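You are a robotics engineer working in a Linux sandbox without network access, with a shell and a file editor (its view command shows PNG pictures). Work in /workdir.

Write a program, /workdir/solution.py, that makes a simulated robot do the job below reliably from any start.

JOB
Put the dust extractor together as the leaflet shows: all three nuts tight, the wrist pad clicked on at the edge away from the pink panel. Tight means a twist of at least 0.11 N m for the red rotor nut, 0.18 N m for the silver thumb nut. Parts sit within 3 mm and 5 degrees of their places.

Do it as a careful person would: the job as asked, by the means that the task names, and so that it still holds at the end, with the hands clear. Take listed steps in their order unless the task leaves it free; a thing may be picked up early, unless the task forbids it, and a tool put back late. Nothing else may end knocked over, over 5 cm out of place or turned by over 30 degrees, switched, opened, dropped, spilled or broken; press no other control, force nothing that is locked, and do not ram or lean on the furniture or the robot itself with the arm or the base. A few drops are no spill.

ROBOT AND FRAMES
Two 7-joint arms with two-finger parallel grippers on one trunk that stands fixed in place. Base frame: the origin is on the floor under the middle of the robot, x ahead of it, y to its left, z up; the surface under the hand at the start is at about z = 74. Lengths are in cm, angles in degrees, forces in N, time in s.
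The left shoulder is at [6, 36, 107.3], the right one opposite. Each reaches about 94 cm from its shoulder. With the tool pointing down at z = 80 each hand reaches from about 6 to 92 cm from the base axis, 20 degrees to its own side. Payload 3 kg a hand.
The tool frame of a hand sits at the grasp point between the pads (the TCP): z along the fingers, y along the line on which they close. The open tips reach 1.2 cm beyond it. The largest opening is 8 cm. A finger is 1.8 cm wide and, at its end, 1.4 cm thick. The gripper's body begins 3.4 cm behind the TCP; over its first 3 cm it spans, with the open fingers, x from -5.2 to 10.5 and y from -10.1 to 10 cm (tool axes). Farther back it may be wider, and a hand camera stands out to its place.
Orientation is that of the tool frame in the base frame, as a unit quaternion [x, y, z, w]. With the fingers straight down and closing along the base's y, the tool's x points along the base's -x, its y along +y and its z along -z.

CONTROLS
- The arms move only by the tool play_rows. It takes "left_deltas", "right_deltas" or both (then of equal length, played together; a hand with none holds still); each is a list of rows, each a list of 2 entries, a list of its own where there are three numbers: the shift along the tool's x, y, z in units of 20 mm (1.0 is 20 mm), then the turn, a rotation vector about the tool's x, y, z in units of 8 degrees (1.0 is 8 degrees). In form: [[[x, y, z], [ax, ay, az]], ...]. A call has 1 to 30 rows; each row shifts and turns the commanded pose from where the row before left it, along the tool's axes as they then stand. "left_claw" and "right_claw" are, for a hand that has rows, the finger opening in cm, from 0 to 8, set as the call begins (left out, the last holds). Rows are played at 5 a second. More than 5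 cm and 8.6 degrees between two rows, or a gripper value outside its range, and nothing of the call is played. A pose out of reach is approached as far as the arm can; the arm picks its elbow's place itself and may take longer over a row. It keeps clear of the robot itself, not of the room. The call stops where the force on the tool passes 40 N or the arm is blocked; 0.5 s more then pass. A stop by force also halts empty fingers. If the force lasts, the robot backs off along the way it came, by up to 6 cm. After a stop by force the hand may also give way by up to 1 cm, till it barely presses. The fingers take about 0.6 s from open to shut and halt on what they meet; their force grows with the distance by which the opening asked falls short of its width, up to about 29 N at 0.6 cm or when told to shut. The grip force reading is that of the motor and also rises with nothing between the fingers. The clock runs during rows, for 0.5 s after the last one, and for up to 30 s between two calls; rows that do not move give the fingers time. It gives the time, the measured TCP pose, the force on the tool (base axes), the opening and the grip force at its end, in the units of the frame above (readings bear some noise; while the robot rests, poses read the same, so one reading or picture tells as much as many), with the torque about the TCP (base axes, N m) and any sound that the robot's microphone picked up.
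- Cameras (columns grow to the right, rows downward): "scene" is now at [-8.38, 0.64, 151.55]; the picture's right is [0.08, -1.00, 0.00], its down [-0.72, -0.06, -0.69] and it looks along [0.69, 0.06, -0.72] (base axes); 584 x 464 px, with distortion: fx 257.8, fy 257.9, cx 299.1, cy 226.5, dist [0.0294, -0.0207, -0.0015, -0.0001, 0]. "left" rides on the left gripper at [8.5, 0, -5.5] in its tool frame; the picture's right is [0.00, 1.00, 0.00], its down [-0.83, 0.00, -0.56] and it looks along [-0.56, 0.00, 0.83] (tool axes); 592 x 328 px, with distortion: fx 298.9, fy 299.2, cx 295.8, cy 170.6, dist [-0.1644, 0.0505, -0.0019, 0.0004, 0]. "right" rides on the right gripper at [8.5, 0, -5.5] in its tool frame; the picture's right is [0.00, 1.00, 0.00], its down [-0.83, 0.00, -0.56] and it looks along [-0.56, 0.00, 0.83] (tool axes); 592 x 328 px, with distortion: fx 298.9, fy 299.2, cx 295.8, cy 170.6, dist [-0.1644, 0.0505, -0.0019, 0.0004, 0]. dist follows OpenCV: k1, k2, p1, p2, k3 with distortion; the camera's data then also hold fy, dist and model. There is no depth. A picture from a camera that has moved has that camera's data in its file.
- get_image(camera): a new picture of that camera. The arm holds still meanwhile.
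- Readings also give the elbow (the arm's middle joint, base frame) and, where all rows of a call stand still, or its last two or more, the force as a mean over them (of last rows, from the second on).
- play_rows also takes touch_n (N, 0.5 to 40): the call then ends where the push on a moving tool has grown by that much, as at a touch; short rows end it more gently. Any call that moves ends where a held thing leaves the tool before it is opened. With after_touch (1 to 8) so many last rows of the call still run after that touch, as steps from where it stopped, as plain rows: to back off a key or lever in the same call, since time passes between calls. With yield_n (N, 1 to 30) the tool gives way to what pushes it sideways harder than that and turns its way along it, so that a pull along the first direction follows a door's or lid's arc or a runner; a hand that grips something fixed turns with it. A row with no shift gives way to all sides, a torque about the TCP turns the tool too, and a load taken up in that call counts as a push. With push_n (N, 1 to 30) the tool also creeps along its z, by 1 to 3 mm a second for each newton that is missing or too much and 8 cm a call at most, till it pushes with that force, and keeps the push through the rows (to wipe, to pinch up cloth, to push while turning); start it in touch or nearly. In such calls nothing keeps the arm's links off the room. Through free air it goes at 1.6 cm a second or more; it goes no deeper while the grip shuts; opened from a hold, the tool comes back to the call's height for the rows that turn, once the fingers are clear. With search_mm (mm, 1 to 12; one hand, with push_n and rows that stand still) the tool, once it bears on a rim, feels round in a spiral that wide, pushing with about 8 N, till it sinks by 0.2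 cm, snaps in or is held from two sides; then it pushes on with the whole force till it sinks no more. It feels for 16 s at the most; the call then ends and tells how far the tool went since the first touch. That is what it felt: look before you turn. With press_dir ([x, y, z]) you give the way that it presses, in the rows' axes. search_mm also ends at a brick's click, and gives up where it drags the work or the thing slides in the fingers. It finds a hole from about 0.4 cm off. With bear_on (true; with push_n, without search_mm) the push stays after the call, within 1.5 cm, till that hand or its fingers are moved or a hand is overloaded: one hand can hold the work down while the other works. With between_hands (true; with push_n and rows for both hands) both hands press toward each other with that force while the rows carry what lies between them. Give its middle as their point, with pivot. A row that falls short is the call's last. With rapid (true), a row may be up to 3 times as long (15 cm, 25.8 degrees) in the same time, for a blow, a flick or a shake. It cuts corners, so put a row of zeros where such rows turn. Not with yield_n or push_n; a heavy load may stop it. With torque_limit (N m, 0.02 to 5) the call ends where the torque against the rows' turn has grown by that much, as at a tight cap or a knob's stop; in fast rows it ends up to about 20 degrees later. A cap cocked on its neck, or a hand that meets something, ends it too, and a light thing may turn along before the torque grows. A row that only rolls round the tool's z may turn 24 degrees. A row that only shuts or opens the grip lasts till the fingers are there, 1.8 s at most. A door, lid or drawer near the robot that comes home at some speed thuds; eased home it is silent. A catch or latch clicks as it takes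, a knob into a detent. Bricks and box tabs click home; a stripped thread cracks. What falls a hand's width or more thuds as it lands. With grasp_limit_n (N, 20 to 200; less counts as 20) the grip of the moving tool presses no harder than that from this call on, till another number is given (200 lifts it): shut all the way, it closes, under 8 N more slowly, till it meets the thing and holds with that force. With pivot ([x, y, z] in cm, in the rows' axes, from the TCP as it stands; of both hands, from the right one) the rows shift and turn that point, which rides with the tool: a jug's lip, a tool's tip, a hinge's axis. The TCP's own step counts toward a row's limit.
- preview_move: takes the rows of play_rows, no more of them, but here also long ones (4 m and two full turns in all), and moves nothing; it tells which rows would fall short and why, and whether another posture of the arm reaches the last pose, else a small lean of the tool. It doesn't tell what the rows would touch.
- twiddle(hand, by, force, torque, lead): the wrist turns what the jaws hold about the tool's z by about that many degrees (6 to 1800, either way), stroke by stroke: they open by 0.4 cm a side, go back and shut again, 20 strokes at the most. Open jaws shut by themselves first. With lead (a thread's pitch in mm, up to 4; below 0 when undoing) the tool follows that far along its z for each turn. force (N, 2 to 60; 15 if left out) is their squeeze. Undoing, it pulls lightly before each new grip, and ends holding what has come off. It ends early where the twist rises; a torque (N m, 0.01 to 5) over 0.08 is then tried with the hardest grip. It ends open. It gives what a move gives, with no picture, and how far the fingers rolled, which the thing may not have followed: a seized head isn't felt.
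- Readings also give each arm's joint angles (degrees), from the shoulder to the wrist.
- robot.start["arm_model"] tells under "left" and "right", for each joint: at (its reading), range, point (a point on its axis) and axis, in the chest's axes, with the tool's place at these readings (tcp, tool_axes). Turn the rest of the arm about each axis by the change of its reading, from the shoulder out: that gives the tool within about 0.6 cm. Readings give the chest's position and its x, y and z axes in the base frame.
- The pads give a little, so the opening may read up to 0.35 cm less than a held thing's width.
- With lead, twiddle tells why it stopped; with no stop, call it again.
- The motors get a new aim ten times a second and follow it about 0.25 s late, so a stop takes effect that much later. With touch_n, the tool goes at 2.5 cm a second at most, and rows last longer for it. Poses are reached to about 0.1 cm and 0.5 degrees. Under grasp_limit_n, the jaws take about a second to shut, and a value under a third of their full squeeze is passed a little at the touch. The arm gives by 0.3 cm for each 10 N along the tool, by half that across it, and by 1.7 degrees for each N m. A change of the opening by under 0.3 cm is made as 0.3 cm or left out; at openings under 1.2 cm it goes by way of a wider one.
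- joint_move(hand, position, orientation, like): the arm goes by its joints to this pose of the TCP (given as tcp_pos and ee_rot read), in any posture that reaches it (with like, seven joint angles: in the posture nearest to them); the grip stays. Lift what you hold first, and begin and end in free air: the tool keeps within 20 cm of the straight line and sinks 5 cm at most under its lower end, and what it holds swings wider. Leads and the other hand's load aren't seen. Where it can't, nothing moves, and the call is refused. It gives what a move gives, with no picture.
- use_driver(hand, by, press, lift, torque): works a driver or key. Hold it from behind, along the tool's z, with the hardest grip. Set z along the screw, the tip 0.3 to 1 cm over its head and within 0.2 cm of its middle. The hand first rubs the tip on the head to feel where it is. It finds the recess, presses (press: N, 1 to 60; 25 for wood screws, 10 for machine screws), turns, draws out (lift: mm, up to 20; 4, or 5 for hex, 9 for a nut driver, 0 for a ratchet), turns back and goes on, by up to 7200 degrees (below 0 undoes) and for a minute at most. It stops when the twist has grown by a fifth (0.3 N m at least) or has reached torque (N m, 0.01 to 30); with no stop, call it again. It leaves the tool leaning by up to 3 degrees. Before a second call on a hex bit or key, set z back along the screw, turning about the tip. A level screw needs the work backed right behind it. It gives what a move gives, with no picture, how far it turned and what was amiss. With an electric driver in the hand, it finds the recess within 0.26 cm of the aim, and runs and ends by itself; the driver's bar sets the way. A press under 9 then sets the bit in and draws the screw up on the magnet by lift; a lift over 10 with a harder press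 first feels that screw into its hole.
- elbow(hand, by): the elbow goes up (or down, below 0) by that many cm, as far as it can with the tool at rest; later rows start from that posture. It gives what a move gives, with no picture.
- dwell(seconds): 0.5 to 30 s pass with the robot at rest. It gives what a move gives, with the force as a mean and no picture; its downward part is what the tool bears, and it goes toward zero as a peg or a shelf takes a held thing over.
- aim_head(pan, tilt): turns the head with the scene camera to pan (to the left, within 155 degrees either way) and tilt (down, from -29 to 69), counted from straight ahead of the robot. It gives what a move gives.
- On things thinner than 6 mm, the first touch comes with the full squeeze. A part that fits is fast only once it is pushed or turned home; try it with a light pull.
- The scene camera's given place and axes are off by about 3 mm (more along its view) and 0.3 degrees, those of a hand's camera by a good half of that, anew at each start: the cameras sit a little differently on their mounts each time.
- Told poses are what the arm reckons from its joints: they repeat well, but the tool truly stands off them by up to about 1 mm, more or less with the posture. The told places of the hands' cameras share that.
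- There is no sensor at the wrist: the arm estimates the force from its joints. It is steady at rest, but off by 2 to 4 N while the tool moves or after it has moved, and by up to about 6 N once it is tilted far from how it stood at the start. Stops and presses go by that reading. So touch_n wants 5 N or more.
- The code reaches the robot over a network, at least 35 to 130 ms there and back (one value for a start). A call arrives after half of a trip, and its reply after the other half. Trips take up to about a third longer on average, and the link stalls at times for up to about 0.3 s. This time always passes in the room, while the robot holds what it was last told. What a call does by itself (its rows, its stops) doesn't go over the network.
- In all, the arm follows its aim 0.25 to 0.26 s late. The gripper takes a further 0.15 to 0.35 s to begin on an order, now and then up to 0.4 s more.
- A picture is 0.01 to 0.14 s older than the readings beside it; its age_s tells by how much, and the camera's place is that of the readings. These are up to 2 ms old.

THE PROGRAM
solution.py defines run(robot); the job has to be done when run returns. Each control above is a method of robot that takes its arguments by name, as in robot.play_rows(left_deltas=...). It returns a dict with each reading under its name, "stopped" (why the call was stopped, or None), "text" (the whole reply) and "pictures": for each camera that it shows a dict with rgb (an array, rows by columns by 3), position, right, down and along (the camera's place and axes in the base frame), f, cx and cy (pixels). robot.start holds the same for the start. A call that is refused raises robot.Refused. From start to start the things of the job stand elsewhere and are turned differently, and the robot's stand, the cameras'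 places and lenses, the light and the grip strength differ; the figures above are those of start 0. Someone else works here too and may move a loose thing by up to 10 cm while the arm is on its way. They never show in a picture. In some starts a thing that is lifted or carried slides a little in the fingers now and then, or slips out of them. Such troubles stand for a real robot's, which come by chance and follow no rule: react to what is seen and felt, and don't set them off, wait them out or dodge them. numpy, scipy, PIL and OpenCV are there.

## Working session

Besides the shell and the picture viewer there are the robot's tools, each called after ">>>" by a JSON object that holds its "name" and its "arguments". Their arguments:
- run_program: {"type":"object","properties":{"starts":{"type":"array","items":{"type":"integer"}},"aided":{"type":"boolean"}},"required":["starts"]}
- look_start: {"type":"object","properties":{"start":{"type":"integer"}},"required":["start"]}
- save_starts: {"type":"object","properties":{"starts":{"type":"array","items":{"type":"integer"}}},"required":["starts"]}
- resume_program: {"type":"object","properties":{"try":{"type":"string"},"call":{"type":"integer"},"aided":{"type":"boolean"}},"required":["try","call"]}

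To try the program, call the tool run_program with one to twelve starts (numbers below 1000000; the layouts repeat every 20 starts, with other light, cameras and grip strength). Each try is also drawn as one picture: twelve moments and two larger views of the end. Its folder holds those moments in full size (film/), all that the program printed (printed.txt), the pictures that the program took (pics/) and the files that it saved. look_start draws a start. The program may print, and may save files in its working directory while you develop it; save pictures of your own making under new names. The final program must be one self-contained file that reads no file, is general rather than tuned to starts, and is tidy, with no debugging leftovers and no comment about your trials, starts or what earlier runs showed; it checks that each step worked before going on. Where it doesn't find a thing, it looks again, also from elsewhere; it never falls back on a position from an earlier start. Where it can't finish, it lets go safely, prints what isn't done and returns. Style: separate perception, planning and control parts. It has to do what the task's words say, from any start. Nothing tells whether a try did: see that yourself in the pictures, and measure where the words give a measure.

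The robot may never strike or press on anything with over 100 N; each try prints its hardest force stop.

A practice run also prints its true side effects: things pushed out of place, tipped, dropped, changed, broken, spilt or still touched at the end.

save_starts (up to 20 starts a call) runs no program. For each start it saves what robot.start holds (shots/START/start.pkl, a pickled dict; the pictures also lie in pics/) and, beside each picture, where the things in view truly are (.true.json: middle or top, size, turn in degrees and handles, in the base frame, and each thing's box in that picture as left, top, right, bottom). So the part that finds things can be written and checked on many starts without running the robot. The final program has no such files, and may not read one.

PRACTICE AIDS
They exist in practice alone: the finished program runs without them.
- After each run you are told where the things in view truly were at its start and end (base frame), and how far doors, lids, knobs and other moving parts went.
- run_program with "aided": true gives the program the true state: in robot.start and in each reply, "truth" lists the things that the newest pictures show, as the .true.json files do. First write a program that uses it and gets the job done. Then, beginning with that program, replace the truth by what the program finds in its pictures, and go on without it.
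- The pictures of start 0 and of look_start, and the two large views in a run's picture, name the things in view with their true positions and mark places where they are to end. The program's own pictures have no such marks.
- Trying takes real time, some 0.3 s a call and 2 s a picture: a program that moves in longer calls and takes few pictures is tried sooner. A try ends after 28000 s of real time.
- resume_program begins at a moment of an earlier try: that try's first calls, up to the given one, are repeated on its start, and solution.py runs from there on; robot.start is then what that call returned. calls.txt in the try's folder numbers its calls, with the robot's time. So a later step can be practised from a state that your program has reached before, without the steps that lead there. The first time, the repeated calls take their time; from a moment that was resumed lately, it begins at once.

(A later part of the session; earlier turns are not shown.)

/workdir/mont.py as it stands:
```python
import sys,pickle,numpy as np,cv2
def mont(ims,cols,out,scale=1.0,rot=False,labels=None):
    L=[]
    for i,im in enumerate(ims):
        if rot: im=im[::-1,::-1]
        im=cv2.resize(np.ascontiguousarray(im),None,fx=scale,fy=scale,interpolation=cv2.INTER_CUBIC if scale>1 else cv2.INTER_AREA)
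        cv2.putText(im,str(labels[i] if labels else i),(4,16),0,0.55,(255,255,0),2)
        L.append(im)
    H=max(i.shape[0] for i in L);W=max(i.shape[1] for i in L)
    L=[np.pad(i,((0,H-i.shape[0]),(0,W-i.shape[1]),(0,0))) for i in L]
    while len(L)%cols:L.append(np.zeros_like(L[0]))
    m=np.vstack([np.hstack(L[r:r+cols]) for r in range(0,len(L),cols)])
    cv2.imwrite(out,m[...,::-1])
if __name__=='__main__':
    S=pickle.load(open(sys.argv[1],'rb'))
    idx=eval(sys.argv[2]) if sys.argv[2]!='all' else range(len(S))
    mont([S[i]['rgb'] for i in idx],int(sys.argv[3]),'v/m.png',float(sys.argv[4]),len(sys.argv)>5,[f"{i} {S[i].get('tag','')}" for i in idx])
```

```bash
cd /workdir && cat src/e_*.py src/f_*.py
```

```text
STEEP = 8.0   # a nut that seems to lean less than this lies flat


def find_loose(kinds, surveys, likelihood):
    """The likeliest parts for this list of kinds, taken as level. A survey holds the views of one camera."""
    parts = []
    for kind in sorted(set(kinds), key=lambda kind: (-kind.radius, kind.name)):
        sightings = [(sure * likelihood(part), part) for views in surveys for sure, part in find(kind, views)]
        for _, part in distinct(sightings)[:kinds.count(kind)]:
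            parts.append(part.levelled())
            for view in sum(surveys, []):
                view.hide(part.hull())
    return parts


def find_boards(views, parts):
    """The two largest patches of wood, joined across the parts that lie on them."""
    x, y = np.meshgrid(*(np.arange(low, high, 0.5) for low, high in WORKSPACE.T), indexing="ij")
    cells = np.stack([x, y, np.full_like(x, BOARD_TOP)], -1)
    wood = np.zeros(x.shape, bool)
    for view in views:
        pixels = view.project(cells)
        warmth = -np.diff(np.log(view.image + 8), axis=2)
        warmth = view.sample(warmth - np.median(warmth, (0, 1)), pixels)
        wood |= view.in_picture(pixels) & np.all(warmth > (0.05, 0.16), -1)
    wood = ndimage.binary_opening(wood, iterations=2)
    labels, _ = ndimage.label(ndimage.binary_dilation(np.any([wood] + [part.aside(cells) < 0 for part in parts], 0), iterations=4))
    boards = []
    for label in np.argsort(np.bincount(labels[wood]))[::-1][:2]:
        patch = cells[wood & (labels == label)][:, :2].astype(np.float32)
        if len(patch) > 300:
            middle, (length, width), yaw = cv2.minAreaRect(patch)
            boards.append(Block((length / 2 + 0.25, width / 2 + 0.25, BOARD_TOP - TABLE), Pose.level((*middle, TABLE), yaw)))
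    return boards


def track(edges, expected, view, slack, shifts, turns, axes=np.eye(3), pivot=(0, 0, 0)):
    """Fits a model that should be near a known pose. Returns the pose and the share of its edges that agree."""
    starts = [expected, scan(edges, expected, [view], shifts @ axes.T, turns @ axes.T, 0.1, pivot)[0]]
    near, far = (fit(edges, start, [view], slack, (6, 4, 3, 2, 2), axes) for start in starts)
    shares = [support(edges, pose, [view])[0] for pose in (near, far)]
    return (far, shares[1]) if shares[1] > shares[0] + 0.1 else (near, shares[0])


def track_level(kind, expected, view):
    """The same for a part that lies level at a known height."""
    return track(kind.edges, expected, view, (0.3, 0.3, 0.1, 0.1, 0.1, 1),
                 grid((0.9, 13), (0.9, 13), (0, 1)), grid((0, 1), (0, 1), (4.5, 7)))


def track_extractor(housing, cover, view):
    """The housing's pose, measured by the topmost large part on it; None if that is not seen."""
    pose, share = track_level(cover.kind, cover.place(housing), view)
    return Pose.level(pose.p - UP * cover.seat[2], pose.yaw) if share > LIKELY else None


def track_held(kind, expected, view):
    """The same for a part between the fingers, which can slide along the pads and swing between them."""
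    twist = (4, 3) if kind is GRILLE else (0, 1)
    return track(kind.edges, expected, view, (0.3, 0.1, 0.3, 0.5, 2, 1),
                 grid((1, 11), (0, 1), (0.6, 7)), grid((0, 1), (18, 13), twist),
                 view.tool.R, expected.inverse().apply(view.tool.p))


def calibrate(kind, pose, views):
    """The camera's true seat on the hand, from views of one part all round; None if they disagree."""
    pose = fit(kind.edges, pose, views, (1, 1, 0.01, 0.01, 0.01, 3), (8, 5, 3, 2, 2), mount_slack=[0.2] * 6)
    if min(support(kind.edges, pose, [view])[0] for view in views) < 0.5:
        return None
    return views[0].told.inverse() @ views[0].camera


def shows_pink_panel(housing, view):
    """Whether the housing's wall on its -y side is the pink one."""
    colours = view.colours(housing.apply(grid((5, 11), (0, 1), (0.6, 3)) + [0, -7, 2.3]))
    return np.median(colours[:, 1] + colours[:, 2]) > 0.25


def with_pegs_ahead(grille, view):
    """The grille's pose, turned so that the plain edge with the pegs is on its +y side."""
    across = grid((2.5, 60), (0, 1), (0, 1))
    bands = [view.colours(grille.apply(across + [0, y, 0.28]))[:, 0] for y in (-4.7, 4.7)]
    slotted, plain = (abs(np.diff(band)).mean() if len(band) > 20 else 0.08 for band in bands)
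    return grille if slotted > plain else grille @ HALF_TURN


def refine(part, views):
    """A part's pose from several views. A part that is nearly level is taken to lie flat, on a floor if one is near."""
    kind = part.kind
    part = Part(kind, fit(kind.edges, part.pose, views, (0.4, 0.4, 0.3, 4, 4, 2), (6, 4, 3, 2, 2)))
    if part.pose.tilt > (3 if kind.period else STEEP):
        return part.pose
    pose = part.levelled().pose
    drop = min((pose.p[2] - floor for floor in (TABLE, BOARD_TOP)), key=abs)
    pose = pose.raised(-drop if abs(drop) < 0.35 else 0)
    return fit(kind.edges, pose, views, (0.4, 0.4, 0.01, 0.01, 0.01, 2), (4, 3, 2, 2))


def judge_seat(kind, seat, view, play):
    """Whether a part is seen on its seat, or no more than play above it."""
    turns = np.arange(0, kind.period, 4) if kind is ROTOR else [0]
    shifts = grid((0.1, 3), (0.1, 3), (play / 2, 4)) + UP * play / 2
    start = scan(kind.edges, seat, [view], shifts, np.outer(turns, UP), 0.08)[0]
    pose = fit(kind.edges, start, [view], (0.1, 0.1, 0.3, 1, 1, 2), (6, 4, 3, 2, 2))
    sure = support(kind.edges, pose, [view])[0] * colour_match(kind, pose, view, loose=False)
    return sure > 0.35 and pose.gap(seat) < 0.3 and -0.4 < pose.p[2] - seat.p[2] < play + 0.4 and pose.tilt < 4


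# ----------------------------------------------------------------------------
# Planning
# ----------------------------------------------------------------------------

@dataclass(eq=False)
class Step:
    """One part's way into the extractor. Places are in the housing's frame, with the pink panel on its -y side."""
    kind: Kind
    seat: tuple          # where its underside ends up
    entry: float         # the height at which it meets its shaft, studs, bay or pegs
    rest: float          # the height at which a light push ends
    twist: float = 0.0   # the twist that a nut needs

    def place(self, housing):
        return housing @ Pose(self.seat)


COVERS = (HOUSING, FRAME, GRILLE)
STAND = Step(HOUSING, (0, 0, 0), 0, 0)
LEAFLET = [
    Step(ROTOR, (0, 0, 1.4), 4.6, 1.4),
    Step(RED_NUT, (0, 0, 3.3), 4.4, 3.95, 0.11),
    Step(FRAME, (0, 0, 4.6), 9.2, 4.6),
    Step(CARTRIDGE, (3.3, 0, 4.9), 7.4, 4.9),
    Step(CARTRIDGE, (-3.3, 0, 4.9), 7.4, 4.9),
    Step(GRILLE, (0, 0, 7.4), 9.2, 7.4),
    Step(SILVER_NUT, (STUD_X, 0, 7.7), 9.2, 8.3, 0.18),
    Step(SILVER_NUT, (-STUD_X, 0, 7.7), 9.2, 8.3, 0.18),
    Step(PAD, (0, 5.2, 7.7), 8.5, 7.85),
]

DOWN = rotation([0, 180, 0])
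CARRY_HEIGHT = 84.8   # of a carried part's underside: just over the studs
REACH = 77.0          # from the shoulder, seen from above
HAND_RADIUS = 11.4
# Places of the left camera, and its angle under the horizon, for the first survey and for those that follow.
VIEWPOINTS = [[(42, 22, 113, 80), (52, 30, 113, 80), (61, 20, 113, 74)],
              [(46, 36, 106, 80), (58, 34, 108, 74), (58, 8, 108, 74), (46, 8, 106, 80)]]


def hand_pose(p, heading):
    """The tool pointing down. At heading 0 its camera is on the robot's side."""
    return Pose(p, rotation([0, 0, heading]) @ DOWN)


def heading_of(tool):
    return Pose(R=tool.R @ DOWN).yaw


def hand_points(opening):
    """Points on the fingertips and on the underside of the gripper's body and camera, in the tool frame."""
    tip = grid((0.9, 3), (0.75, 2), (0, 1)) + [0, opening / 2 + 0.75, 1.2]
    body = grid((4.6, 7), (10.1, 13), (0, 1)) + [-0.6, 0, -3.4]
    camera = grid((2.6, 4), (3.3, 5), (0, 1)) + [7.9, 0, -3.4]
    return np.vstack([tip, tip * [1, -1, 1]]), np.vstack([body, camera])


class Extractor(Block):
    """The room that the extractor takes up, as far as it is built."""

    def __init__(self, pose, cover):
        super().__init__(HOUSING.size, pose)
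        self.deck, self.well, middle = {HOUSING: (4.55, 6.05, (0, 0, 1.7, 3.3)), FRAME: (7.35, -9, (0, 0, 0, 0)),
                                        GRILLE: (7.7, -9, (0, -0.5, 0.9, 9.0))}[cover]
        self.posts = [(STUD_X, 0, 0.8, 9.3), (-STUD_X, 0, 0.8, 9.3), middle]

    def distance(self, points):
        x, y, z = np.moveaxis(self.pose.inverse().apply(points), -1, 0)
        body = np.max([self.aside(points), z - self.deck, self.well - np.hypot(x, y)], 0)
        posts = [np.maximum(np.hypot(x - at_x, y - at_y) - radius, z - top) for at_x, at_y, radius, top in self.posts]
        return np.min([body] + posts, 0)


@dataclass(eq=False)
class Arm:
    """Where an arm reaches and how far its wrist rolls."""
    side: str
    shoulder: np.ndarray
    roll_range: np.ndarray

    @property
    def sign(self):
        return 1 if self.side == "left" else -1

    def reach_to(self, points):
        return np.linalg.norm((points - self.shoulder)[..., :2], axis=-1)

    def bearing(self, p):
        return np.degrees(np.arctan2(p[1] - self.shoulder[1], p[0] - self.shoulder[0]))

    def headings(self, p, margin=15.0):
        """The lowest and the highest heading that the hand can take there."""
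        return np.sort(self.bearing(p) + self.sign * self.roll_range) + [margin, -margin]

    def heading(self, tool):
        """A pose's heading, counted the way that the wrist can turn to it."""
        return nearest_angle(heading_of(tool), self.headings(tool.p).mean())

    def strain(self, tool):
        low, high = self.headings(tool.p)
        heading = self.heading(tool)
        return abs(heading - self.bearing(tool.p)) + (0 if low < heading < high else 1000)

    def over(self, p, z, turn=0.0):
        """The hand above a place, or as near to it as it reaches, turned that far from its easiest heading."""
        way = (p - self.shoulder) * min(1.0, REACH / self.reach_to(p))
        return hand_pose([*(self.shoulder + way)[:2], z], self.bearing(p) + turn)

    def facing(self, p, z, turn):
        """The hand turned that far from its easiest heading, with its camera on a place."""
        return self.over(p - rotation([0, 0, self.bearing(p) + turn]) @ [0.45 * (z - p[2]) - 4, 0, 0], z, turn)

    def rest_pose(self):
        return hand_pose([48, self.shoulder[1], 100], 0)

    def viewpoints(self, count):
        """Hand poses for a survey, after that many earlier ones."""
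        for x, y, z, elevation in VIEWPOINTS[count % len(VIEWPOINTS)]:
            R = rotation([0, elevation - 55.8, 0]) @ DOWN
            yield Pose([x, self.sign * y, z] - R @ [8.5, 0, -5.5], R)

    def free_headings(self, housing, p):
        """The headings between which the hand can turn at a place on the extractor."""
        if p[2] < TABLE + 7:   # down in the well, the gripper's body has to stay between the studs
            return nearest_angle(housing.yaw, self.headings(p).mean(), 180) + np.array([-55.0, 55.0])
        return np.clip(self.bearing(p) + np.array([-130.0, 130.0]), *self.headings(p, 25))

    def easy_heading(self, housing, p):
        return np.clip(self.bearing(p), *(self.free_headings(housing, p) + [15, -15]))


class Scene:
    """What is known of the table and of the job's progress."""

    def __init__(self, arms):
        self.arms = arms
        self.housing = None
        self.loose = []
        self.boards = []
        self.refuted = []   # sightings that a close look did not bear out
        self.done = [STAND]

    @property
    def pending(self):
        return [step for step in LEAFLET if step not in self.done]

    @property
    def cover(self):
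        """The topmost fitted part that is as large as the housing."""
        return [step for step in self.done if step.kind in COVERS][-1]

    @property
    def handle(self):
        """The topmost fitted part in the extractor's middle."""
        return [step for step in self.done if step.seat[:2] == (0, 0)][-1]

    @property
    def extractor(self):
        return Extractor(self.housing, self.cover.kind)

    def x_limits(self):
        """The stretch of the table that the boards show to be free, with the edge before it and the leaflet behind."""
        xs = np.concatenate([block.footprint()[:, 0] for block in self.boards + self.loose] or [WORKSPACE[:, 0]])
        return xs.min() - 1, xs.max() + 4

    def parts(self, kind):
        return [part for part in self.loose if part.kind is kind]

    def next_part(self, kind):
        """The part to take next. One that was not seen on the table is looked for on the extractor."""
        if len(self.parts(kind)) < sum(step.kind is kind for step in self.pending):
            self.loose.insert(0, Part(kind, self.housing.raised(HOUSING.size[2])))
        return self.parts(kind)[0]

    def likelihood(self, part):
        """A weight for a sighting: parts lie on the boards or near them."""
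        away = min([board.aside(part.centre) for board in self.boards] or [0])
        refuted = any(other.kind is part.kind and other.pose.gap(part.pose) < 2 for other in self.refuted)
        return np.exp(-max(away, 0) / 25) * (0.5 if refuted else 1)

    def twins(self, part):
        """The other parts of its kind, loose or fitted."""
        fitted = [Part(step.kind, step.place(self.housing)) for step in self.done]
        return [other for other in self.loose + fitted if other.kind is part.kind and other is not part]

    def arm_for(self, p):
        return min(self.arms, key=lambda arm: arm.reach_to(p))


def grasps(part):
    """The hand poses that would hold a part."""
    kind, pose = part.kind, part.pose
    if not kind.period and pose.tilt > STEEP:   # the fingers close along the axis about which the nut leans
        downhill = np.degrees(np.arctan2(pose.R[1, 2], pose.R[0, 2]))
        p = [*part.centre[:2], max(part.centre[2] + 0.8, BOARD_TOP + 1.35)]
        return [hand_pose(p, downhill + turn) for turn in (0, 180)]
    headings = kind.headings or np.arange(0, 180, 15) - pose.yaw
    return [pose @ hand_pose(kind.grip, heading + turn) for heading in headings for turn in (0, 180)]


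def seating(scene, arm, step, in_hand):
    """The hand pose that puts a part, held like this, on its seat with the least strain."""
    seat = step.place(scene.housing)
    if not step.kind.headings:
        tool = seat @ in_hand.inverse()
        turns = [arm.easy_heading(scene.housing, tool.p) - heading_of(tool)]
    else:
        turns = [0] if step.kind is GRILLE else [0, 180]
    return min((seat @ Pose.level((0, 0, 0), turn) @ in_hand.inverse() for turn in turns), key=arm.strain)


def best_grasp(scene, arm, step, part, present=None):
    """The grasp that is clear of the part's neighbours, easy at both ends and near the hand's present heading."""
    fingers, body = hand_points(part.kind.opening)
    others = [other for other in scene.loose if other is not part] + [scene.extractor]

    def cost(tool):
        finger_room, body_room = (min(other.distance(tool.apply(points)).min() for other in others)
                                  for points in (fingers, body))
        body_room = min(body_room, tool.apply(body)[:, 2].min() - BOARD_TOP)
        tips = tool.apply(fingers)
        finger_room = min([finger_room, tips[:, 2].min() - TABLE + 0.7]
                          + [board.distance(tips).min() + 0.7 for board in scene.boards])
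        crowding = (4 * max(0.8 - finger_room, 0) + max(1.5 - body_room, 0)
                    + 0.5 * max(tool.apply(body)[:, 0].max() - scene.x_limits()[1], 0))
        headings = part.kind.headings
        askew = abs(nearest_angle(heading_of(tool) - part.pose.yaw - headings[0], 0, 180)) if headings else 0
        turn = 0 if present is None else abs(arm.heading(tool) - arm.heading(present))
        placing = seating(scene, arm, step, tool.inverse() @ part.pose)
        return 150 * crowding + 4 * askew + 1.5 * turn + arm.strain(tool) + arm.strain(placing)

    return min(grasps(part), key=cost)


def hindrance(scene, step, part, shifts):
    """For each shift of the extractor: by how many cm the step's hand would lack reach or room."""
    arm = scene.arm_for(part.pose.p)
    places = step.place(scene.housing).p + shifts
    _, body = hand_points(0)
    bodies = np.array([tool.apply(body) for tool in grasps(part) if arm.strain(tool) < 1000] or [part.hull()])
    room = scene.extractor.distance(bodies - shifts[:, None, None]).min(2).max(1)
    lacks = [arm.reach_to(places) - REACH, places[:, 0] + HAND_RADIUS - scene.x_limits()[1], 1.5 - room]
    return np.maximum(lacks, 0).sum(0)


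def slide_plan(scene):
    """The shift that brings the extractor to where the steps to come can be done; None if it can stay."""
    if any(scene.extractor.aside(part.centre) < 0 for part in scene.loose):
        return None
    shifts = grid((15, 31), (10, 21), (0, 1))
    lengths = np.linalg.norm(shifts, axis=1)
    lack = np.zeros(len(shifts))
    for step in scene.pending:
        lacks = [hindrance(scene, step, part, shifts) for part in scene.parts(step.kind)]
        lack += np.max(lacks or [0], 0) * (3 if step is scene.pending[0] else 1)
    swept = scene.extractor.footprint() + np.linspace(0, 1, 6)[:, None, None, None] * shifts[:, None]
    rooms = [block.aside(swept) for block in scene.boards + scene.loose] + [swept[..., 0] - scene.x_limits()[0]]
    room = np.min(rooms, axis=(0, 3))
    free = room.min(0) >= np.minimum(room[0] - 0.1, 1.5)
    best, stay = np.where(free, 10 * lack + lengths, np.inf).argmin(), lengths.argmin()
    return shifts[best] if lack[stay] - lack[best] > 2.5 else None


def free_spot(scene, part):
    """A level pose on a board, clear of the other parts, as near as may be to where a part was."""
    kind, others = part.kind, [other for other in scene.loose if other is not part]
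    shifts = grid((30, 61), (30, 61), (0, 1))
    level = Pose.level([*part.pose.p[:2], BOARD_TOP], part.pose.yaw)
    outlines = Part(kind, level).footprint() + shifts[:, None]
    margin = 0.5 if kind.period else 2.5
    overhang = np.min([board.aside(outlines).max(1) for board in scene.boards] or [0], 0) + margin - kind.radius / 3
    room = np.min([block.aside(outlines).min(1) for block in others + [scene.extractor]], 0)
    covers = np.any([Part(kind, level).aside(other.centre - shifts) < 0 for other in others] or [False], 0)
    cost = np.linalg.norm(shifts, axis=1) + 30 * (np.maximum(overhang, 0) + np.maximum(margin - room, 0) + 3 * covers)
    return level.shifted(shifts[cost.argmin()])
```

```bash
cd /workdir && cat src/g_*.py
```

```text
# ----------------------------------------------------------------------------
# Control
# ----------------------------------------------------------------------------

STILL = [[0, 0, 0], [0, 0, 0]]
TOUCH = 6.0
ATTEMPTS = 7
PITCH = 0.1
HOVER = 5.5


class Setback(Exception):
    """A step did not go as planned and has to be taken up anew."""


class Lost(Setback):
    """A thing is not where it was last seen."""


def row_between(a, b):
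    step = a.inverse() @ b
    return [(step.p / 2).tolist(), (rotation_vector(step.R) / 8).tolist()]


class Hand:
    """Moves one hand and reads its senses. Both hands share the latest readings."""

    def __init__(self, robot, side, readings):
        model = robot.start["arm_model"][side]
        self.robot, self.side, self.readings = robot, side, readings
        self.arm = Arm(side, np.array(model["point"][0], float), np.array(model["range"][6], float))
        self.aim = self.pose   # the commanded pose, from which the next row starts
        self.mount = None
        self.heard = ""

    def call(self, control, **arguments):
        try:
            reply = getattr(self.robot, control)(**arguments)
        except self.robot.Refused as refusal:
            raise Setback(f"a call was refused: {refusal}") from refusal
        self.readings.update(reply)
        self.heard += " ".join(re.findall(r"heard.*", reply["text"]))
        return reply

    def reading(self, name):
        return self.readings[f"{self.side}_{name}"]

    @property
    def pose(self):
        return Pose(self.reading("tcp_pos"), Rotation.from_quat(self.reading("ee_rot")).as_matrix())

    @property
    def heading(self):
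        roll = self.arm.sign * self.reading("joint angles")[6]
        return nearest_angle(heading_of(self.aim), self.arm.bearing(self.aim.p) + roll)

    @property
    def twist(self):
        return self.reading("moment")[2]

    def holds(self, kind):
        return abs(self.reading("gripper_width") - kind.width) < 0.3

    def look(self):
        picture = self.call("get_image", camera=self.side)["pictures"][self.side]
        return View(picture, self.pose, self.reading("gripper_width"), self.mount or Pose())

    def play(self, rows, claw=None, **options):
        """Plays rows and says whether they were stopped."""
        options[f"{self.side}_deltas"] = rows
        if claw is not None:
            options[f"{self.side}_claw"] = claw
        reply, start = self.call("play_rows", **options), self.aim
        for shift, turn in rows:
            self.aim = self.aim @ Pose(np.multiply(shift, 2), rotation(np.multiply(turn, 8)))
        if reply["stopped"] or "push_n" in options:
            way = start.R[:, 2] if "push_n" in options else unit(self.aim.p - start.p)
            self.aim = start.shifted(way * (way @ (self.pose.p - start.p)))
        if "now the measured" in reply["text"] or not self.is_at(self.aim):
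            self.aim = self.pose
        return bool(reply["stopped"])

    def grip(self, opening):
        self.play([STILL], opening)

    def rows_to(self, target, stride):
        start, headings = self.aim, np.array([self.heading, self.arm.heading(target)])
        leans = [rotation_vector(rotation([0, 0, -heading]) @ pose.R @ DOWN)
                 for heading, pose in zip(headings, (start, target))]
        turn = abs(headings[1] - headings[0]) + np.linalg.norm(leans[1] - leans[0])
        count = int(max(np.linalg.norm(target.p - start.p) / stride, turn / 8.4)) + 1
        poses = [Pose(start.p + share * (target.p - start.p),
                      rotation([0, 0, headings @ [1 - share, share]]) @ rotation(leans[0] + share * (leans[1] - leans[0])) @ DOWN)
                 for share in np.linspace(0, 1, count + 1)]
        return [row_between(a, b) for a, b in zip(poses, poses[1:])]

    def travel(self, target, stride, **options):
        """Heads straight for a pose and says whether something stopped the hand."""
        for _ in range(4):
            rows = self.rows_to(target, stride) + [STILL]
            if self.play(rows[:30], **options):
                return True
            if len(rows) <= 31:
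                break
        return False

    def is_at(self, target):
        miss = self.pose.inverse() @ target
        return np.linalg.norm(miss.p) < 0.5 and np.linalg.norm(rotation_vector(miss.R)) < 2

    def go(self, target, stride=4.0, claw=None, within=0.5):
        """Moves through free air. A miss that the joints' play does not explain is an error of the aim."""
        for _ in range(3):
            if self.travel(target, stride, claw=claw):
                raise Setback(f"the {self.side} hand was stopped: {self.readings['stopped']}")
            miss = self.aim.inverse() @ self.pose
            self.aim = self.aim @ Pose(beyond(miss.p, 0.05), rotation(beyond(rotation_vector(miss.R), 0.25)))
            if self.is_at(target) and self.pose.gap(target) < within:
                break
        if not self.is_at(target):
            raise Setback(f"the {self.side} hand falls short of its aim")

    def lower(self, target, stride=0.25):
        """Moves down until the hand touches something, and says whether it did."""
        return self.travel(target, stride, touch_n=TOUCH)

    def rise(self, z):
        if self.pose.p[2] < z - 0.5:
            self.go(self.aim.raised(z - self.aim.p[2]), 2.0)

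    def spin(self, p, heading):
        """Sets the hand upright at a place and rolls it to a heading."""
        turn = self.heading - heading
        count = int(abs(turn) / 23.5) + 1
        upright = row_between(self.aim, hand_pose(p, self.heading))
        if self.play([upright] + [[[0, 0, 0], [0, 0, turn / count / 8]]] * count):
            raise Setback(f"the {self.side} hand was stopped: {self.readings['stopped']}")

    def park(self):
        if not self.is_at(self.arm.rest_pose()):
            self.rise(92)
            self.go(self.arm.rest_pose())


class Assembler:
    """Does the leaflet's steps, checks each one, and takes it up anew after a setback."""

    def __init__(self, robot):
        readings = dict(robot.start)
        self.hands = {side: Hand(robot, side, readings) for side in ("left", "right")}
        self.scene = Scene([hand.arm for hand in self.hands.values()])
        self.hand = self.hands["left"]
        self.held = None       # the part in the hand, where it was taken from
        self.in_hand = None    # its pose in the tool frame
        self.surveys = 0
        self.lost = True       # whether the table has to be surveyed

    def run(self):
        for step in LEAFLET:
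            if not self.complete(step):
                break
        for hand in self.hands.values():
            self.safely(hand.park)
        if self.scene.pending:
            print("Not done:", ", ".join(step.kind.name for step in self.scene.pending))
        else:
            print("The extractor is assembled.")

    @staticmethod
    def safely(action):
        try:
            action()
        except Setback as setback:
            print(f"While clearing the hand: {setback}")

    def complete(self, step):
        for _ in range(ATTEMPTS):
            try:
                self.attempt(step)
                return True
            except Setback as setback:
                print(f"{step.kind.name}: {setback}")
                self.lost = self.lost or isinstance(setback, Lost)
                self.safely(self.let_go)
        return False

    def attempt(self, step):
        scene, kind = self.scene, step.kind
        if self.lost:
            self.survey()
        part = scene.next_part(kind)
        fitted = scene.extractor.aside(part.centre) < 0 and self.is_seated(step)
        if not fitted:
            self.make_room(part)
            self.fetch(step, part)
            self.insert(step)
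        elif step.rest > step.seat[2]:
            self.take_again(step, part)
        if self.held:
            self.fasten(step)
            if not self.is_seated(step):
                raise Setback("it is not seen on its seat")
        scene.loose.remove(part)
        scene.done.append(step)

    def use(self, side):
        """Gives the work to one hand, with the other out of its way."""
        for hand in self.hands.values():
            if hand.side != side:
                hand.park()
        self.hand = self.hands[side]
        return self.hand

    # Looking

    def survey(self):
        """Looks over the whole table for the extractor, the loose parts and the boards."""
        scene, surveys = self.scene, {}
        self.surveys += 1
        for side in self.hands:
            hand, surveys[side] = self.use(side), []
            hand.rise(95)
            for pose in hand.arm.viewpoints(self.surveys - 1):
                hand.go(pose, claw=8.0)
                surveys[side].append(hand.look())
        cover = scene.cover
        sightings = [find(cover.kind, views, [TABLE + cover.seat[2]], 0.0) for views in surveys.values()]
        sightings = distinct(sum(sightings, []))
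        if not sightings:
            raise Lost("the housing is not in sight")
        found = sightings[0][1].pose
        scene.housing = Pose.level([*found.p[:2], TABLE], found.yaw)
        for side in reversed(self.hands):
            if self.hands[side].mount is None:
                self.calibrate(side)
            for view in surveys[side]:
                view.camera = view.told @ self.hands[side].mount
                view.hide(scene.extractor.hull())
        self.find_pink_panel()
        kinds = [step.kind for step in scene.pending]
        scene.loose = find_loose([kind for kind in kinds if kind.period], surveys.values(), scene.likelihood)
        scene.boards = scene.boards or find_boards(sum(surveys.values(), []), scene.loose)
        scene.loose += find_loose([kind for kind in kinds if not kind.period], surveys.values(), scene.likelihood)
        self.lost = False

    def calibrate(self, side):
        hand, views = self.use(side), []
        for turn in (90, 20, -55, -130):
            hand.go(hand.arm.over(self.scene.housing.p, 96, hand.arm.sign * turn))
            views.append(hand.look())
        hand.mount = calibrate(HOUSING, self.scene.housing, views)
        if hand.mount is None:
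            raise Lost("the views of the housing disagree")

    def find_pink_panel(self):
        """Turns the housing's frame so that the pink panel is on its -y side."""
        scene, hand = self.scene, self.hand
        scene.housing = min((scene.housing, scene.housing @ HALF_TURN),
                            key=lambda pose: hand.arm.reach_to(pose.apply([0, -1, 0])))
        before_wall = hand.arm.over(scene.housing.apply([0, -9, 0]), 93).p
        hand.go(hand_pose(before_wall, scene.housing.yaw + 90))
        view = hand.look()
        self.measure_extractor(view)
        if not shows_pink_panel(scene.housing, view):
            scene.housing = scene.housing @ HALF_TURN

    def measure_extractor(self, view):
        housing = track_extractor(self.scene.housing, self.scene.cover, view)
        if housing is None:
            raise Lost("the housing has moved")
        self.scene.housing = housing

    def look_down(self, p):
        """A picture from the empty hand above a place on the extractor."""
        self.hand.rise(90)
        self.hand.go(self.hand.arm.over(p, 92), claw=6.0)
        return self.hand.look()

    def is_seated(self, step):
        scene = self.scene
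        view = self.look_down((step.place(scene.housing).p + scene.housing.p) / 2)
        housing = track_extractor(scene.housing, step if step.kind in COVERS else scene.cover, view)
        seated = housing is not None and judge_seat(step.kind, step.place(housing), view, step.rest - step.seat[2])
        if seated:
            scene.housing = housing
        return seated

    def locate(self, part):
        """Looks from several sides at the place where a part was last seen, and moves it to where it is found."""
        scene, hand, kind = self.scene, self.hand, part.kind
        floors = np.arange(BOARD_TOP, max(part.pose.p[2], BOARD_TOP) + 1, 1.6)
        target = np.array([*part.centre[:2], floors.mean()])
        height, views = target[2] + 15, []
        hand.rise(height)
        for turn in (45, -45) if len(floors) == 1 else (70, 0, -70):
            hand.go(hand.arm.facing(target, height, hand.arm.sign * turn), claw=7.0)
            views.append(hand.look())
        sightings = [(sure, found) for sure, found in find(kind, views, floors, 1.6, target, 11)
                     if all(np.linalg.norm(twin.centre - found.centre) > 1 for twin in scene.twins(part))]
        if not sightings:
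            scene.refuted.append(Part(kind, part.pose))
            raise Lost("it is not where it was")
        found = min((found for sure, found in sightings if sure > 0.8 * sightings[0][0]),
                    key=lambda found: found.pose.gap(part.pose))
        part.pose = refine(found, views)
        if kind is GRILLE:
            part.pose = with_pegs_ahead(part.pose, max(views, key=lambda view: view.shows(part)))
        return views

    def approach(self, step, part):
        """Finds a part, checks it once more from just above, and returns the grasp for it."""
        scene, hand = self.scene, self.hand
        expected, views = part.pose, self.locate(part)
        if np.linalg.norm(part.pose.p - expected.p) > 2 and slide_plan(scene) is not None:
            raise Setback("the hand needs more room for it")
        grasp = best_grasp(scene, hand.arm, step, part)
        above = grasp @ Pose((0, 0, -HOVER))
        hand.go(above.raised(max(hand.aim.p[2] - above.p[2], 0)), claw=part.kind.opening)
        hand.go(above, 3.0)
        near = hand.look()
        part.pose = refine(part, views + [near])
        if merit(part.kind, part.pose, [near]) < LIKELY:
            raise Setback("it has moved")
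        return best_grasp(scene, hand.arm, step, part, grasp)

    # Handling

    def make_room(self, part):
        """Slides the extractor along the table if an arm would lack reach or room, and measures it."""
        scene = self.scene
        shift = slide_plan(scene)
        if shift is not None:
            hand = self.use(scene.arm_for(scene.housing.p).side)
            self.measure_extractor(self.look_down(scene.housing.p))
            kind, handle = scene.handle.kind, scene.handle.place(scene.housing)
            p = handle.apply(kind.grip) + UP * (0.7 if kind is FRAME else 0)
            heading = nearest_angle(handle.yaw + 90, hand.heading, 180) if kind is FRAME else hand.arm.easy_heading(scene.housing, p)
            self.take_hold(kind, hand_pose(p, heading), 90 - p[2])
            hand.travel(hand.aim.shifted(shift), 0.6, touch_n=18)
            scene.housing = scene.housing.shifted((hand.pose.p - p) * [1, 1, 0])
            hand.grip(kind.opening)
            self.measure_extractor(self.look_down(scene.housing.p))
        self.use(scene.arm_for(part.pose.p).side)
        if part.kind is GRILLE and scene.extractor.aside(part.centre) > 7:   # once held, it hides the extractor
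            self.measure_extractor(self.look_down(scene.housing.p))

    def take_hold(self, kind, grasp, height):
        """Comes down on a grasp from that far above it and shuts the fingers."""
        hand = self.hand
        hand.heard = ""
        hand.go(grasp @ Pose((0, 0, -height)), claw=kind.opening)
        hand.go(grasp @ Pose((0, 0, -2.2)), 2.0)
        for _ in range(2):
            hand.lower(grasp, 0.3)
            if hand.pose.p[2] < grasp.p[2] + 0.25:
                break
        else:
            raise Setback("the fingers came down on something")
        hand.grip(0)
        if not hand.holds(kind):
            raise Setback("the fingers did not get it")

    def fetch(self, step, part):
        hand, grasp = self.hand, self.approach(step, part)
        self.take_hold(part.kind, grasp, HOVER)
        self.held, self.in_hand = part, grasp.inverse() @ part.pose
        if self.in_hand.tilt < 180 - STEEP:
            raise Setback("it leans and is laid flat first")
        hand.go(hand.aim @ Pose((0, 0, -1.5)), 0.5)
        self.carry(hand.aim)

    def take_again(self, step, part):
        """Takes hold of a part that is in its place but may not be fast."""
        scene, hand, kind = self.scene, self.hand, step.kind
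        self.in_hand = hand_pose(kind.grip, 0).inverse()
        grasp = seating(scene, hand.arm, step, self.in_hand).raised(step.rest - step.seat[2])
        self.take_hold(kind, grasp, 90 - grasp.p[2])
        self.held = part

    def carry(self, tool):
        """Takes the held part to above a hand pose, at a height that clears the studs."""
        lowest = Part(self.held.kind, tool @ self.in_hand).hull()[:, 2].min()
        self.hand.go(tool.raised(CARRY_HEIGHT - lowest), 2.5)
        self.check_grip()

    def check_grip(self):
        if not self.hand.holds(self.held.kind):
            raise Setback("it slipped out of the fingers")

    def aim(self, step):
        """Measures the held part and the extractor in one picture, and returns the hand pose that seats the part."""
        scene, hand, kind = self.scene, self.hand, step.kind
        self.carry(seating(scene, hand.arm, step, self.in_hand))
        view = hand.look()
        pose, share = track_held(kind, view.tool @ self.in_hand, view)
        if share < LIKELY or pose.tilt > 12:
            raise Setback("it sits askew in the fingers")
        self.in_hand = view.tool.inverse() @ pose
        if kind is not GRILLE:
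            view.hide(Part(kind, pose).hull())
            self.measure_extractor(view)
        return seating(scene, hand.arm, step, self.in_hand)

    def insert(self, step):
        """Lowers the held part until it rests, feeling for the way in if it lands too high."""
        hand = self.hand

        def excess():
            self.check_grip()
            return (hand.pose @ self.in_hand).p[2] - self.scene.housing.p[2] - step.rest

        for _ in range(3):
            seated = self.aim(step)
            hand.go(seated.raised(step.entry - step.seat[2] + 0.7), 2.0, within=0.09)
            touched = hand.lower(seated.raised(step.rest - step.seat[2] - 0.5))
            for options in ({}, {"search_mm": 4}):
                if excess() > 0.25:
                    hand.play([STILL] * 4, push_n=9, **options)
                    touched = hand.lower(hand.aim.raised(-excess() - 0.5))
            if touched and abs(excess()) < 0.25:
                return
            self.carry(hand.aim)
        raise Setback("it does not go in")

    def fasten(self, step):
        """Makes the held part fast if it needs that, and lets go of it."""
        if step.kind is PAD:
            self.click_on()
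        self.held.pose, self.held = step.place(self.scene.housing), None
        if step.twist:
            self.screw_down(step)
        self.hand.grip(step.kind.opening)
        self.hand.rise(90)

    def click_on(self):
        """Pushes the pad home; if no click is heard, a light pull tells whether it is fast."""
        hand = self.hand
        for force in (24, 30, 36):
            if force <= 30:
                hand.play([STILL] * 5, push_n=force)
            else:
                hand.play([STILL] * 3, push_n=1)
                hand.travel(hand.aim.raised(-1.6), 0.1, touch_n=force)
            if re.search("snap|click", hand.heard):
                return
        hand.play([STILL] * 3, push_n=1)
        start = hand.aim
        if not (hand.travel(start.raised(0.8), 0.15, touch_n=TOUCH) and hand.pose.p[2] < start.p[2] + 0.5):
            raise Setback("it does not click on")

    def screw_down(self, step):
        """Runs a nut down with a light grip, which slips once it is seated, and tightens it with the full one."""
        hand, kind = self.hand, step.kind
        axis = (hand.pose @ self.in_hand).apply(UP * kind.size[2] / 2)[:2]
        floor = self.scene.housing.p[2] + kind.grip[2]
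        to_turn = (step.rest - step.seat[2]) / PITCH * 360
        low, high = hand.arm.free_headings(self.scene.housing, [*axis, floor + step.seat[2]])
        light, loose = kind.width - 0.15, kind.width + 0.9

        def place(turned):
            return [*axis, floor + max(step.rest - PITCH * turned / 360, step.seat[2])]

        turned = 0.0
        while turned < 2.2 * to_turn:
            hand.grip(loose)
            hand.spin(place(turned), high)
            if turned > min(to_turn, 2200) and self.tighten(kind, loose) > step.twist + 0.06:
                return
            hand.grip(light)
            if not hand.holds(kind):
                raise Setback("it is not on its thread")
            turned += hand.heading - low
            hand.spin(place(turned), low)
        raise Setback("it does not get tight")

    def tighten(self, kind, loose):
        """Turns the nut on in small steps with the full grip and returns the greatest twist that it took."""
        hand, twists = self.hand, []
        hand.grip(0)
        for _ in range(6):
            hand.play([[[0, 0, 0], [0, 0, 6 / 8]], STILL, STILL])
            twists.append(hand.twist)
        hand.grip(loose)
        return max(twists) - hand.twist

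    def let_go(self):
        """Leaves the hand empty and high, with what it held laid down, on a board if it can get there."""
        hand, part, self.held = self.hand, self.held, None
        if part:
            if hand.holds(part.kind):
                self.safely(lambda: self.carry_back(part))
            if hand.holds(part.kind):
                hand.lower(hand.aim.raised(TABLE + part.kind.grip[2] - hand.aim.p[2]))
            part.pose = hand.pose @ self.in_hand
        hand.grip(min(hand.reading("gripper_width") + 1.5, 8.0))
        hand.rise(92)

    def carry_back(self, part):
        """Takes the held part to just above a free spot."""
        hand, spot = self.hand, free_spot(self.scene, part)
        tool = hand_pose(spot.apply(part.kind.grip), heading_of(part.pose @ self.in_hand.inverse()))
        near = hand.pose.gap(tool) < 6 and hand.pose.p[2] < tool.p[2] + 1
        hand.rise(tool.p[2] + 4 if near else CARRY_HEIGHT + part.kind.grip[2] + 1)
        hand.go(tool.raised(hand.aim.p[2] - tool.p[2]), 2.5)
        hand.go(tool.raised(2.5), 2.0)


def run(robot):
    Assembler(robot).run()
```

```bash
cd /workdir && cat mk ed.py devtail.py x2.py t12.py; cat dev.py; ls; ls runs | tail -30
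```

```text
#!/bin/bash
cd /workdir; cat src/[a-g]_*.py > solution.py; [ "$1" = final ] || cat devtail.py >> solution.py; [ -f "$1" ] && cat $1 >> solution.py; python3 -m pyflakes solution.py 2>/dev/null; python3 -c "import solution"
def sub(f,a,b,n=1):
    s=open(f).read(); assert s.count(a)==n,(f,a,s.count(a)); open(f,'w').write(s.replace(a,b))
def between(f,a,b,new):
    s=open(f).read(); i=s.index(a); j=s.index(b,i); open(f,'w').write(s[:i]+new+s[j:])
a,b,c,d,e,f,g=['/workdir/src/'+n+'.py' for n in 'a_geometry b_models c_view d_search e_scene f_plan g_control'.split()]
t='/workdir/devtail.py'


# ---- dev instrumentation ----
import pickle as _pk, time as _tm, traceback as _tb, builtins as _bi
_LOG=None; _SHOTS=[]; _ST={'tag':'','R':None}
def _log(*a):
    global _LOG
    if _LOG is None: _LOG=open('log.txt','w')
    _LOG.write('%6.1f '%(_ST['R']['clock'] if _ST['R'] else 0)+' '.join(str(x) for x in a)+'\n'); _LOG.flush()
def print(*a):
    _log('##',*a); _bi.print(*a)
def _ps(p): return '(%.2f %.2f %.2f y%.1f t%.1f)'%(*p.p,p.yaw,p.tilt)
def _truth(word,near=None):
    T=[t for t in (_ST['R'].get('truth') or []) if t['name'].endswith(word) or (word=='red nut' and t['name']=='red rotor nut') or (word=='silver nut' and t['name']=='silver thumb nut')]
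    if near is not None: T=sorted(T,key=lambda t:np.linalg.norm(np.array(t['centre'][:2])-near[:2]))[:1]
    return ' '.join('T[%.1f %.1f %.1f y%.0f t%.0f]'%(*t['centre'][:2],t['foot_top_z'][0],t['yaw'],t['tilt']) for t in T)
_call=Hand.call
def _hcall(self,control,**a):
    _ST['R']=self.readings; _ST['n']=_ST.get('n',0)+1
    r=_call(self,control,**a); s=self.side
    if control=='get_image':
        p=dict(r['pictures'][s]); p.update(tag=_ST['tag'],housing=_ST.get('housing',lambda:None)(),cam=s,truth=r.get('truth'),mount=None if self.mount is None else (self.mount.p,self.mount.R),call=_ST['n'],state={k:v for k,v in self.readings.items() if k not in('pictures','arm_model','truth')})
        import io; from PIL import Image
        b=io.BytesIO(); Image.fromarray(p['rgb']).save(b,'PNG',compress_level=1); p['rgb']=b.getvalue()
        _SHOTS.append(p); _log('   shot',len(_SHOTS)-1,_ST['tag'])
    else:
        ex=[l.split('; the commanded')[0][:170] for l in r['text'].split('\n') if not l.startswith(('left','right','chest','head','clock','stops so'))]
        o={k.replace(s+'_',''):v for k,v in a.items() if not k.endswith('deltas') and v is not None}
        _log('      c%d'%_ST['n'],s[0],len(a.get(s+'_deltas',[])),o or '','p',r[s+'_tcp_pos'],'h%.1f'%heading_of(self.pose),'F',r[s+'_wrist_force'],'Mz',r[s+'_moment'][2],'w',r[s+'_gripper_width'],r[s+'_grip_force'],'j7',r[s+'_joint angles'][6],'ey',r[s+'_elbow'][1],ex or '')
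    return r
Hand.call=_hcall
_play=Hand.play
def _hplay(self,*a,**k):
    r=_play(self,*a,**k); d=self.pose.p-self.aim.p
    if np.abs(d).max()>0.12: _log('        off aim',np.round(d,2))
    return r
Hand.play=_hplay
_js=judge_seat
def judge_seat(kind,seat,view,play):
    global fit
    o=fit; got=[]
    fit=lambda *a,**k:(got.append(o(*a,**k)),got[-1])[1]
    r=_js(kind,seat,view,play); fit=o; pose=got[-1]
    _log('   judge',kind.name,'sup %.2f col %.2f'%(support(kind.edges,pose,[view])[0],colour_match(kind,pose,view,False)),np.round(pose.p-seat.p,2),'tilt %.1f'%pose.tilt)
    return r
def _wrapm(name):
    f=getattr(Assembler,name)
    def g(self,*a,**k):
        _ST['housing']=lambda:None if self.scene.housing is None else (self.scene.housing.p,self.scene.housing.R,len(self.scene.done))
        old=_ST['tag']; _ST['tag']=name+(' '+a[0].kind.name if a and isinstance(a[0],(Step,Part)) else '')
        if name in('complete','survey','let_go','make_room'): _log('>',_ST['tag'],'call',_ST.get('n',0))
        try:
            r=f(self,*a,**k)
            if name=='survey':
                _log('  housing',_ps(self.scene.housing),_truth('housing'))
                for p in self.scene.loose: _log('  loose',p.kind.name,_ps(p.pose))
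                for b in self.scene.boards: _log('  board',np.round(b.size,1),_ps(b.pose))
            if name=='approach': _log('  approach',_ps(a[1].pose),_truth(a[1].kind.name,a[1].pose.p),'heading %.0f'%heading_of(r))
            if name=='locate': _log('  located',_ps(a[0].pose),_truth(a[0].kind.name,a[0].pose.p))
            if name=='tighten': _log('  twist %.3f'%r)
            if name=='is_seated': _log('  seated',r,_truth(a[0].kind.name,a[0].place(self.scene.housing).p),_truth('housing'))
            if name=='insert': _log('  inserted at',_ps(self.hand.pose@self.in_hand))
            return r
        finally: _ST['tag']=old
    setattr(Assembler,name,g)
for _n in 'complete survey calibrate find_pink_panel look_down is_seated approach locate make_room aim insert tighten let_go'.split():
    if hasattr(Assembler,_n): _wrapm(_n)
def _wrapf(name,fmt):
    f=globals()[name]
    def g(*a,**k):
        t=_tm.process_time(); r=f(*a,**k); _log('  ',name,fmt(r,*a),'%.1fs'%(_tm.process_time()-t) if _tm.process_time()-t>1 else ''); return r
    globals()[name]=g
_wrapf('track_level',lambda r,k,e,v:'%s %s %.2f n%d moved %.2f %s'%(k.name,_ps(r[0]),r[1],support(k.edges,r[0],[v])[1],r[0].gap(e),_truth(k.name)))
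_wrapf('track_held',lambda r,k,e,v:'%s %s %.2f d%s %s'%(k.name,_ps(r[0]),r[1],np.round((r[0].p-e.p)@v.tool.R,2),_truth(k.name,e.p)))
_wrapf('find',lambda r,k,*a:k.name+' '+' '.join('%.2f%s'%(m,_ps(p.pose)) for m,p in r[:3]))
_wrapf('slide_plan',lambda r,*a:str(r))
_run=run
def run(robot):
    try: _run(robot)
    except Exception: _log(_tb.format_exc()); raise
    finally: _pk.dump(_SHOTS,open('shots.pkl','wb'))
# dev harness: drop chosen parts on purpose to practise the recovery
def run(robot):
    global ATTEMPTS, LEAFLET
    seed=int(abs(robot.start['left_tcp_pos'][0]*100+robot.start['right_tcp_pos'][2]*1000))+SEED
    rng=np.random.default_rng(seed)
    import os
    start=int(re.findall(r'start(\d+)',os.getcwd())[-1]) if re.findall(r'start(\d+)',os.getcwd()) else seed
    _log('cwd',os.getcwd(),start)
    plan=PLANS[start%len(PLANS)]
    keep={0,1} if set(plan)<={0,1} else set(range(2,max(plan)+1))-({3,4} if min(plan)>4 else set())-({6,7} if min(plan)>7 else set())
    steps=list(LEAFLET); drops={steps[i]:NDROPS for i in plan}
    LEAFLET[:]=[s for i,s in enumerate(steps) if i in keep]; ATTEMPTS=NDROPS+5
    Assembler.screw_down=lambda self,step:None
    aim=Assembler.aim
    def dropping(self,step):
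        if drops.get(step,0)>0:
            drops[step]-=1; hand=self.hand
            goal=seating(self.scene,hand.arm,step,self.in_hand); back=hand.pose.p-goal.p; back[2]=0
            if np.linalg.norm(back)<12: back=rotation([0,0,rng.uniform(-40,40)])@(hand.arm.rest_pose().p-goal.p)*[1,1,0]
            dist=rng.uniform(0,0.3) if rng.random()<0.2 else rng.uniform(0,11+step.kind.radius)
            self.carry(goal.shifted(unit(back)*(dist+2.5)))
            hand.play([STILL]+hand.rows_to(hand.aim.shifted(-unit(back)*2.5),2.6)+[STILL]*2,step.kind.opening) if dist>0.3 else (self.carry(goal),hand.grip(step.kind.opening))
            hand.grip(0); _log('DROP',step.kind.name,'dist %.1f'%dist)
            self.check_grip()
        return aim(self,step)
    Assembler.aim=dropping
    try: Assembler(robot).run()
    except Exception: _log(_tb.format_exc()); raise
    finally: _pk.dump(_SHOTS,open('shots.pkl','wb'))
SEED=0; NDROPS=4
PLANS=[(0,1),(2,3),(5,6),(1,),(3,4),(6,8),(8,)]
from dev import *
from PIL import Image
import re
def cases(run):
    out=[]
    for d in sorted(glob.glob(f'/workdir/runs/{run}_start*'),key=lambda d:int(d.split('start')[-1])):
        L=open(d+'/log.txt').read().split('\n'); S=None
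        for i,l in enumerate(L):
            m=re.search(r'DROP (.*) dist (.*)',l) 
            if m:
                idx=[]; res=''
                for k in L[i+1:]:
                    if 'DROP' in k or '> complete' in k: break
                    q=re.search(r'shot (\d+) locate',k)
                    if q and len(idx)<3: idx.append(int(q[1]))
                    if ('located' in k or 'not where' in k) and not res: res=k[7:].strip()
                S=S or rshots(d)
                if idx: out.append(dict(start=d.split('start')[-1],kind=m[1],dist=m[2],shots=[S[j] for j in idx],res=res))
                else: print('seated directly',d[-8:],m[1],m[2])
    return out
if __name__=='__main__':
    C=cases(sys.argv[1]); ims=[]
    for n,c in enumerate(C):
        p=c['shots'][1]; im=np.ascontiguousarray(p['rgb'][::-1,::-1][20:,90:-90]); im=cv2.resize(im,None,fx=0.62,fy=0.62,interpolation=cv2.INTER_AREA)
        cv2.putText(im,f"{n} s{c['start']} {c['kind']} {c['dist']}",(3,12),0,0.45,(0,255,0),1,cv2.LINE_AA); ims.append(im)
        print(n,c['start'],c['kind'],c['dist'],c['res'])
    while len(ims)%6: ims.append(ims[0]*0)
    Image.fromarray(np.vstack([np.hstack(ims[i:i+6]) for i in range(0,len(ims),6)])).save('v/a.png')
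import pickle,glob,numpy as np,cv2,sys
cv2.setNumThreads(1)
from mont import mont
for f in sorted(glob.glob('/workdir/src/[a-g]_*.py')): exec(compile(open(f).read(),f,'exec'))
def shots(s): return pickle.load(open(f'/workdir/data/{s}/shots.pkl','rb'))
def toolof(p):
    h=p['cam']; st=p['state']
    return Pose(st[h+'_tcp_pos'],Rotation.from_quat(st[h+'_ee_rot']).as_matrix())
def mkview(p,mount=None):
    v=View(p,toolof(p),p['state'][p['cam']+'_gripper_width'],mount or Pose()); v.raw=p; return v
def tpose(t): return Pose.level([*t['centre'][:2],t['foot_top_z'][0]],t['yaw'])
def things(s): return pickle.load(open(f'/workdir/data/{s}/things.pkl','rb'))
def named(L,n): return [t for t in L if t['name']==n]
def overlay(v,items,scale=2,crop=None,mask=True):
    im=v.raw['rgb'].copy()
    if mask: im[v.free==0]=(im[v.free==0]*0.7+np.array([0,0,70])).astype(np.uint8)
    im=cv2.resize(im,None,fx=scale,fy=scale,interpolation=cv2.INTER_CUBIC)
    allp=[]
    for e,pose in items:
        P,uv,n=v.trace(e.placed(pose))
        if len(P)==0: continue
        off,cl=v.nearest_edges(uv,n,3); allp.append(uv)
        for a,b,o,c in zip(uv,n,off,cl):
            t=np.array([b[1],-b[0]])*0.8
            col=(0,255,0) if abs(o)<1 and c>0.5 else (255,255,0) if c>0.5 else (255,0,255)
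            f=lambda q:tuple(np.round(((q+0.5)*scale-0.5)*16).astype(int).tolist())
            cv2.line(im,f(a-t),f(a+t),col,1,cv2.LINE_AA,4)
    if crop and allp:
        c=((np.concatenate(allp).min(0)+np.concatenate(allp).max(0))/2*scale).astype(int); k=int(crop*scale)
        im=np.pad(im,((k,k),(k,k),(0,0)))[c[1]:c[1]+2*k,c[0]:c[0]+2*k]
    return np.ascontiguousarray(im[::-1,::-1])
def ps(p): return '(%.2f %.2f %.2f y%.2f t%.2f)'%(*p.p,p.yaw,p.tilt)
def rshots(d):
    import io; from PIL import Image
    if not d.startswith('/'): d=sorted(glob.glob('/workdir/runs/'+d+'*'))[-1]
    S=pickle.load(open(d+'/shots.pkl','rb'))
    for p in S:
        if isinstance(p['rgb'],bytes): p['rgb']=np.array(Image.open(io.BytesIO(p['rgb'])))
    return S
def rview(p): return mkview(p,Pose(*p['mount']) if p.get('mount') else None)
L
data
dev.py
devtail.py
ed.py
geo.py
lib0.py
mk
mont.py
mounts.pkl
o1.txt
o2.txt
pics
runs
shots
shp.py
solution.py
src
start0
t1.py
t10.py
t11.py
t12.py
t2.py
t3.py
t4.py
t5.py
t6.py
t7.py
t8.py
t9.py
tab.py
v
x1.py
x2.py
014_start15
014_start16
014_start17
014_start18
014_start19
015_start11
015_start5
016_start12
017_start12
017_start5
018_start12
019_start12
020_start12
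020_start3
020_start5
020_start7
021_start12
021_start7
022_start0
022_start1
022_start10
022_start11
022_start12
022_start13
022_start14
022_start15
022_start2
022_start4
022_start6
022_start9
```

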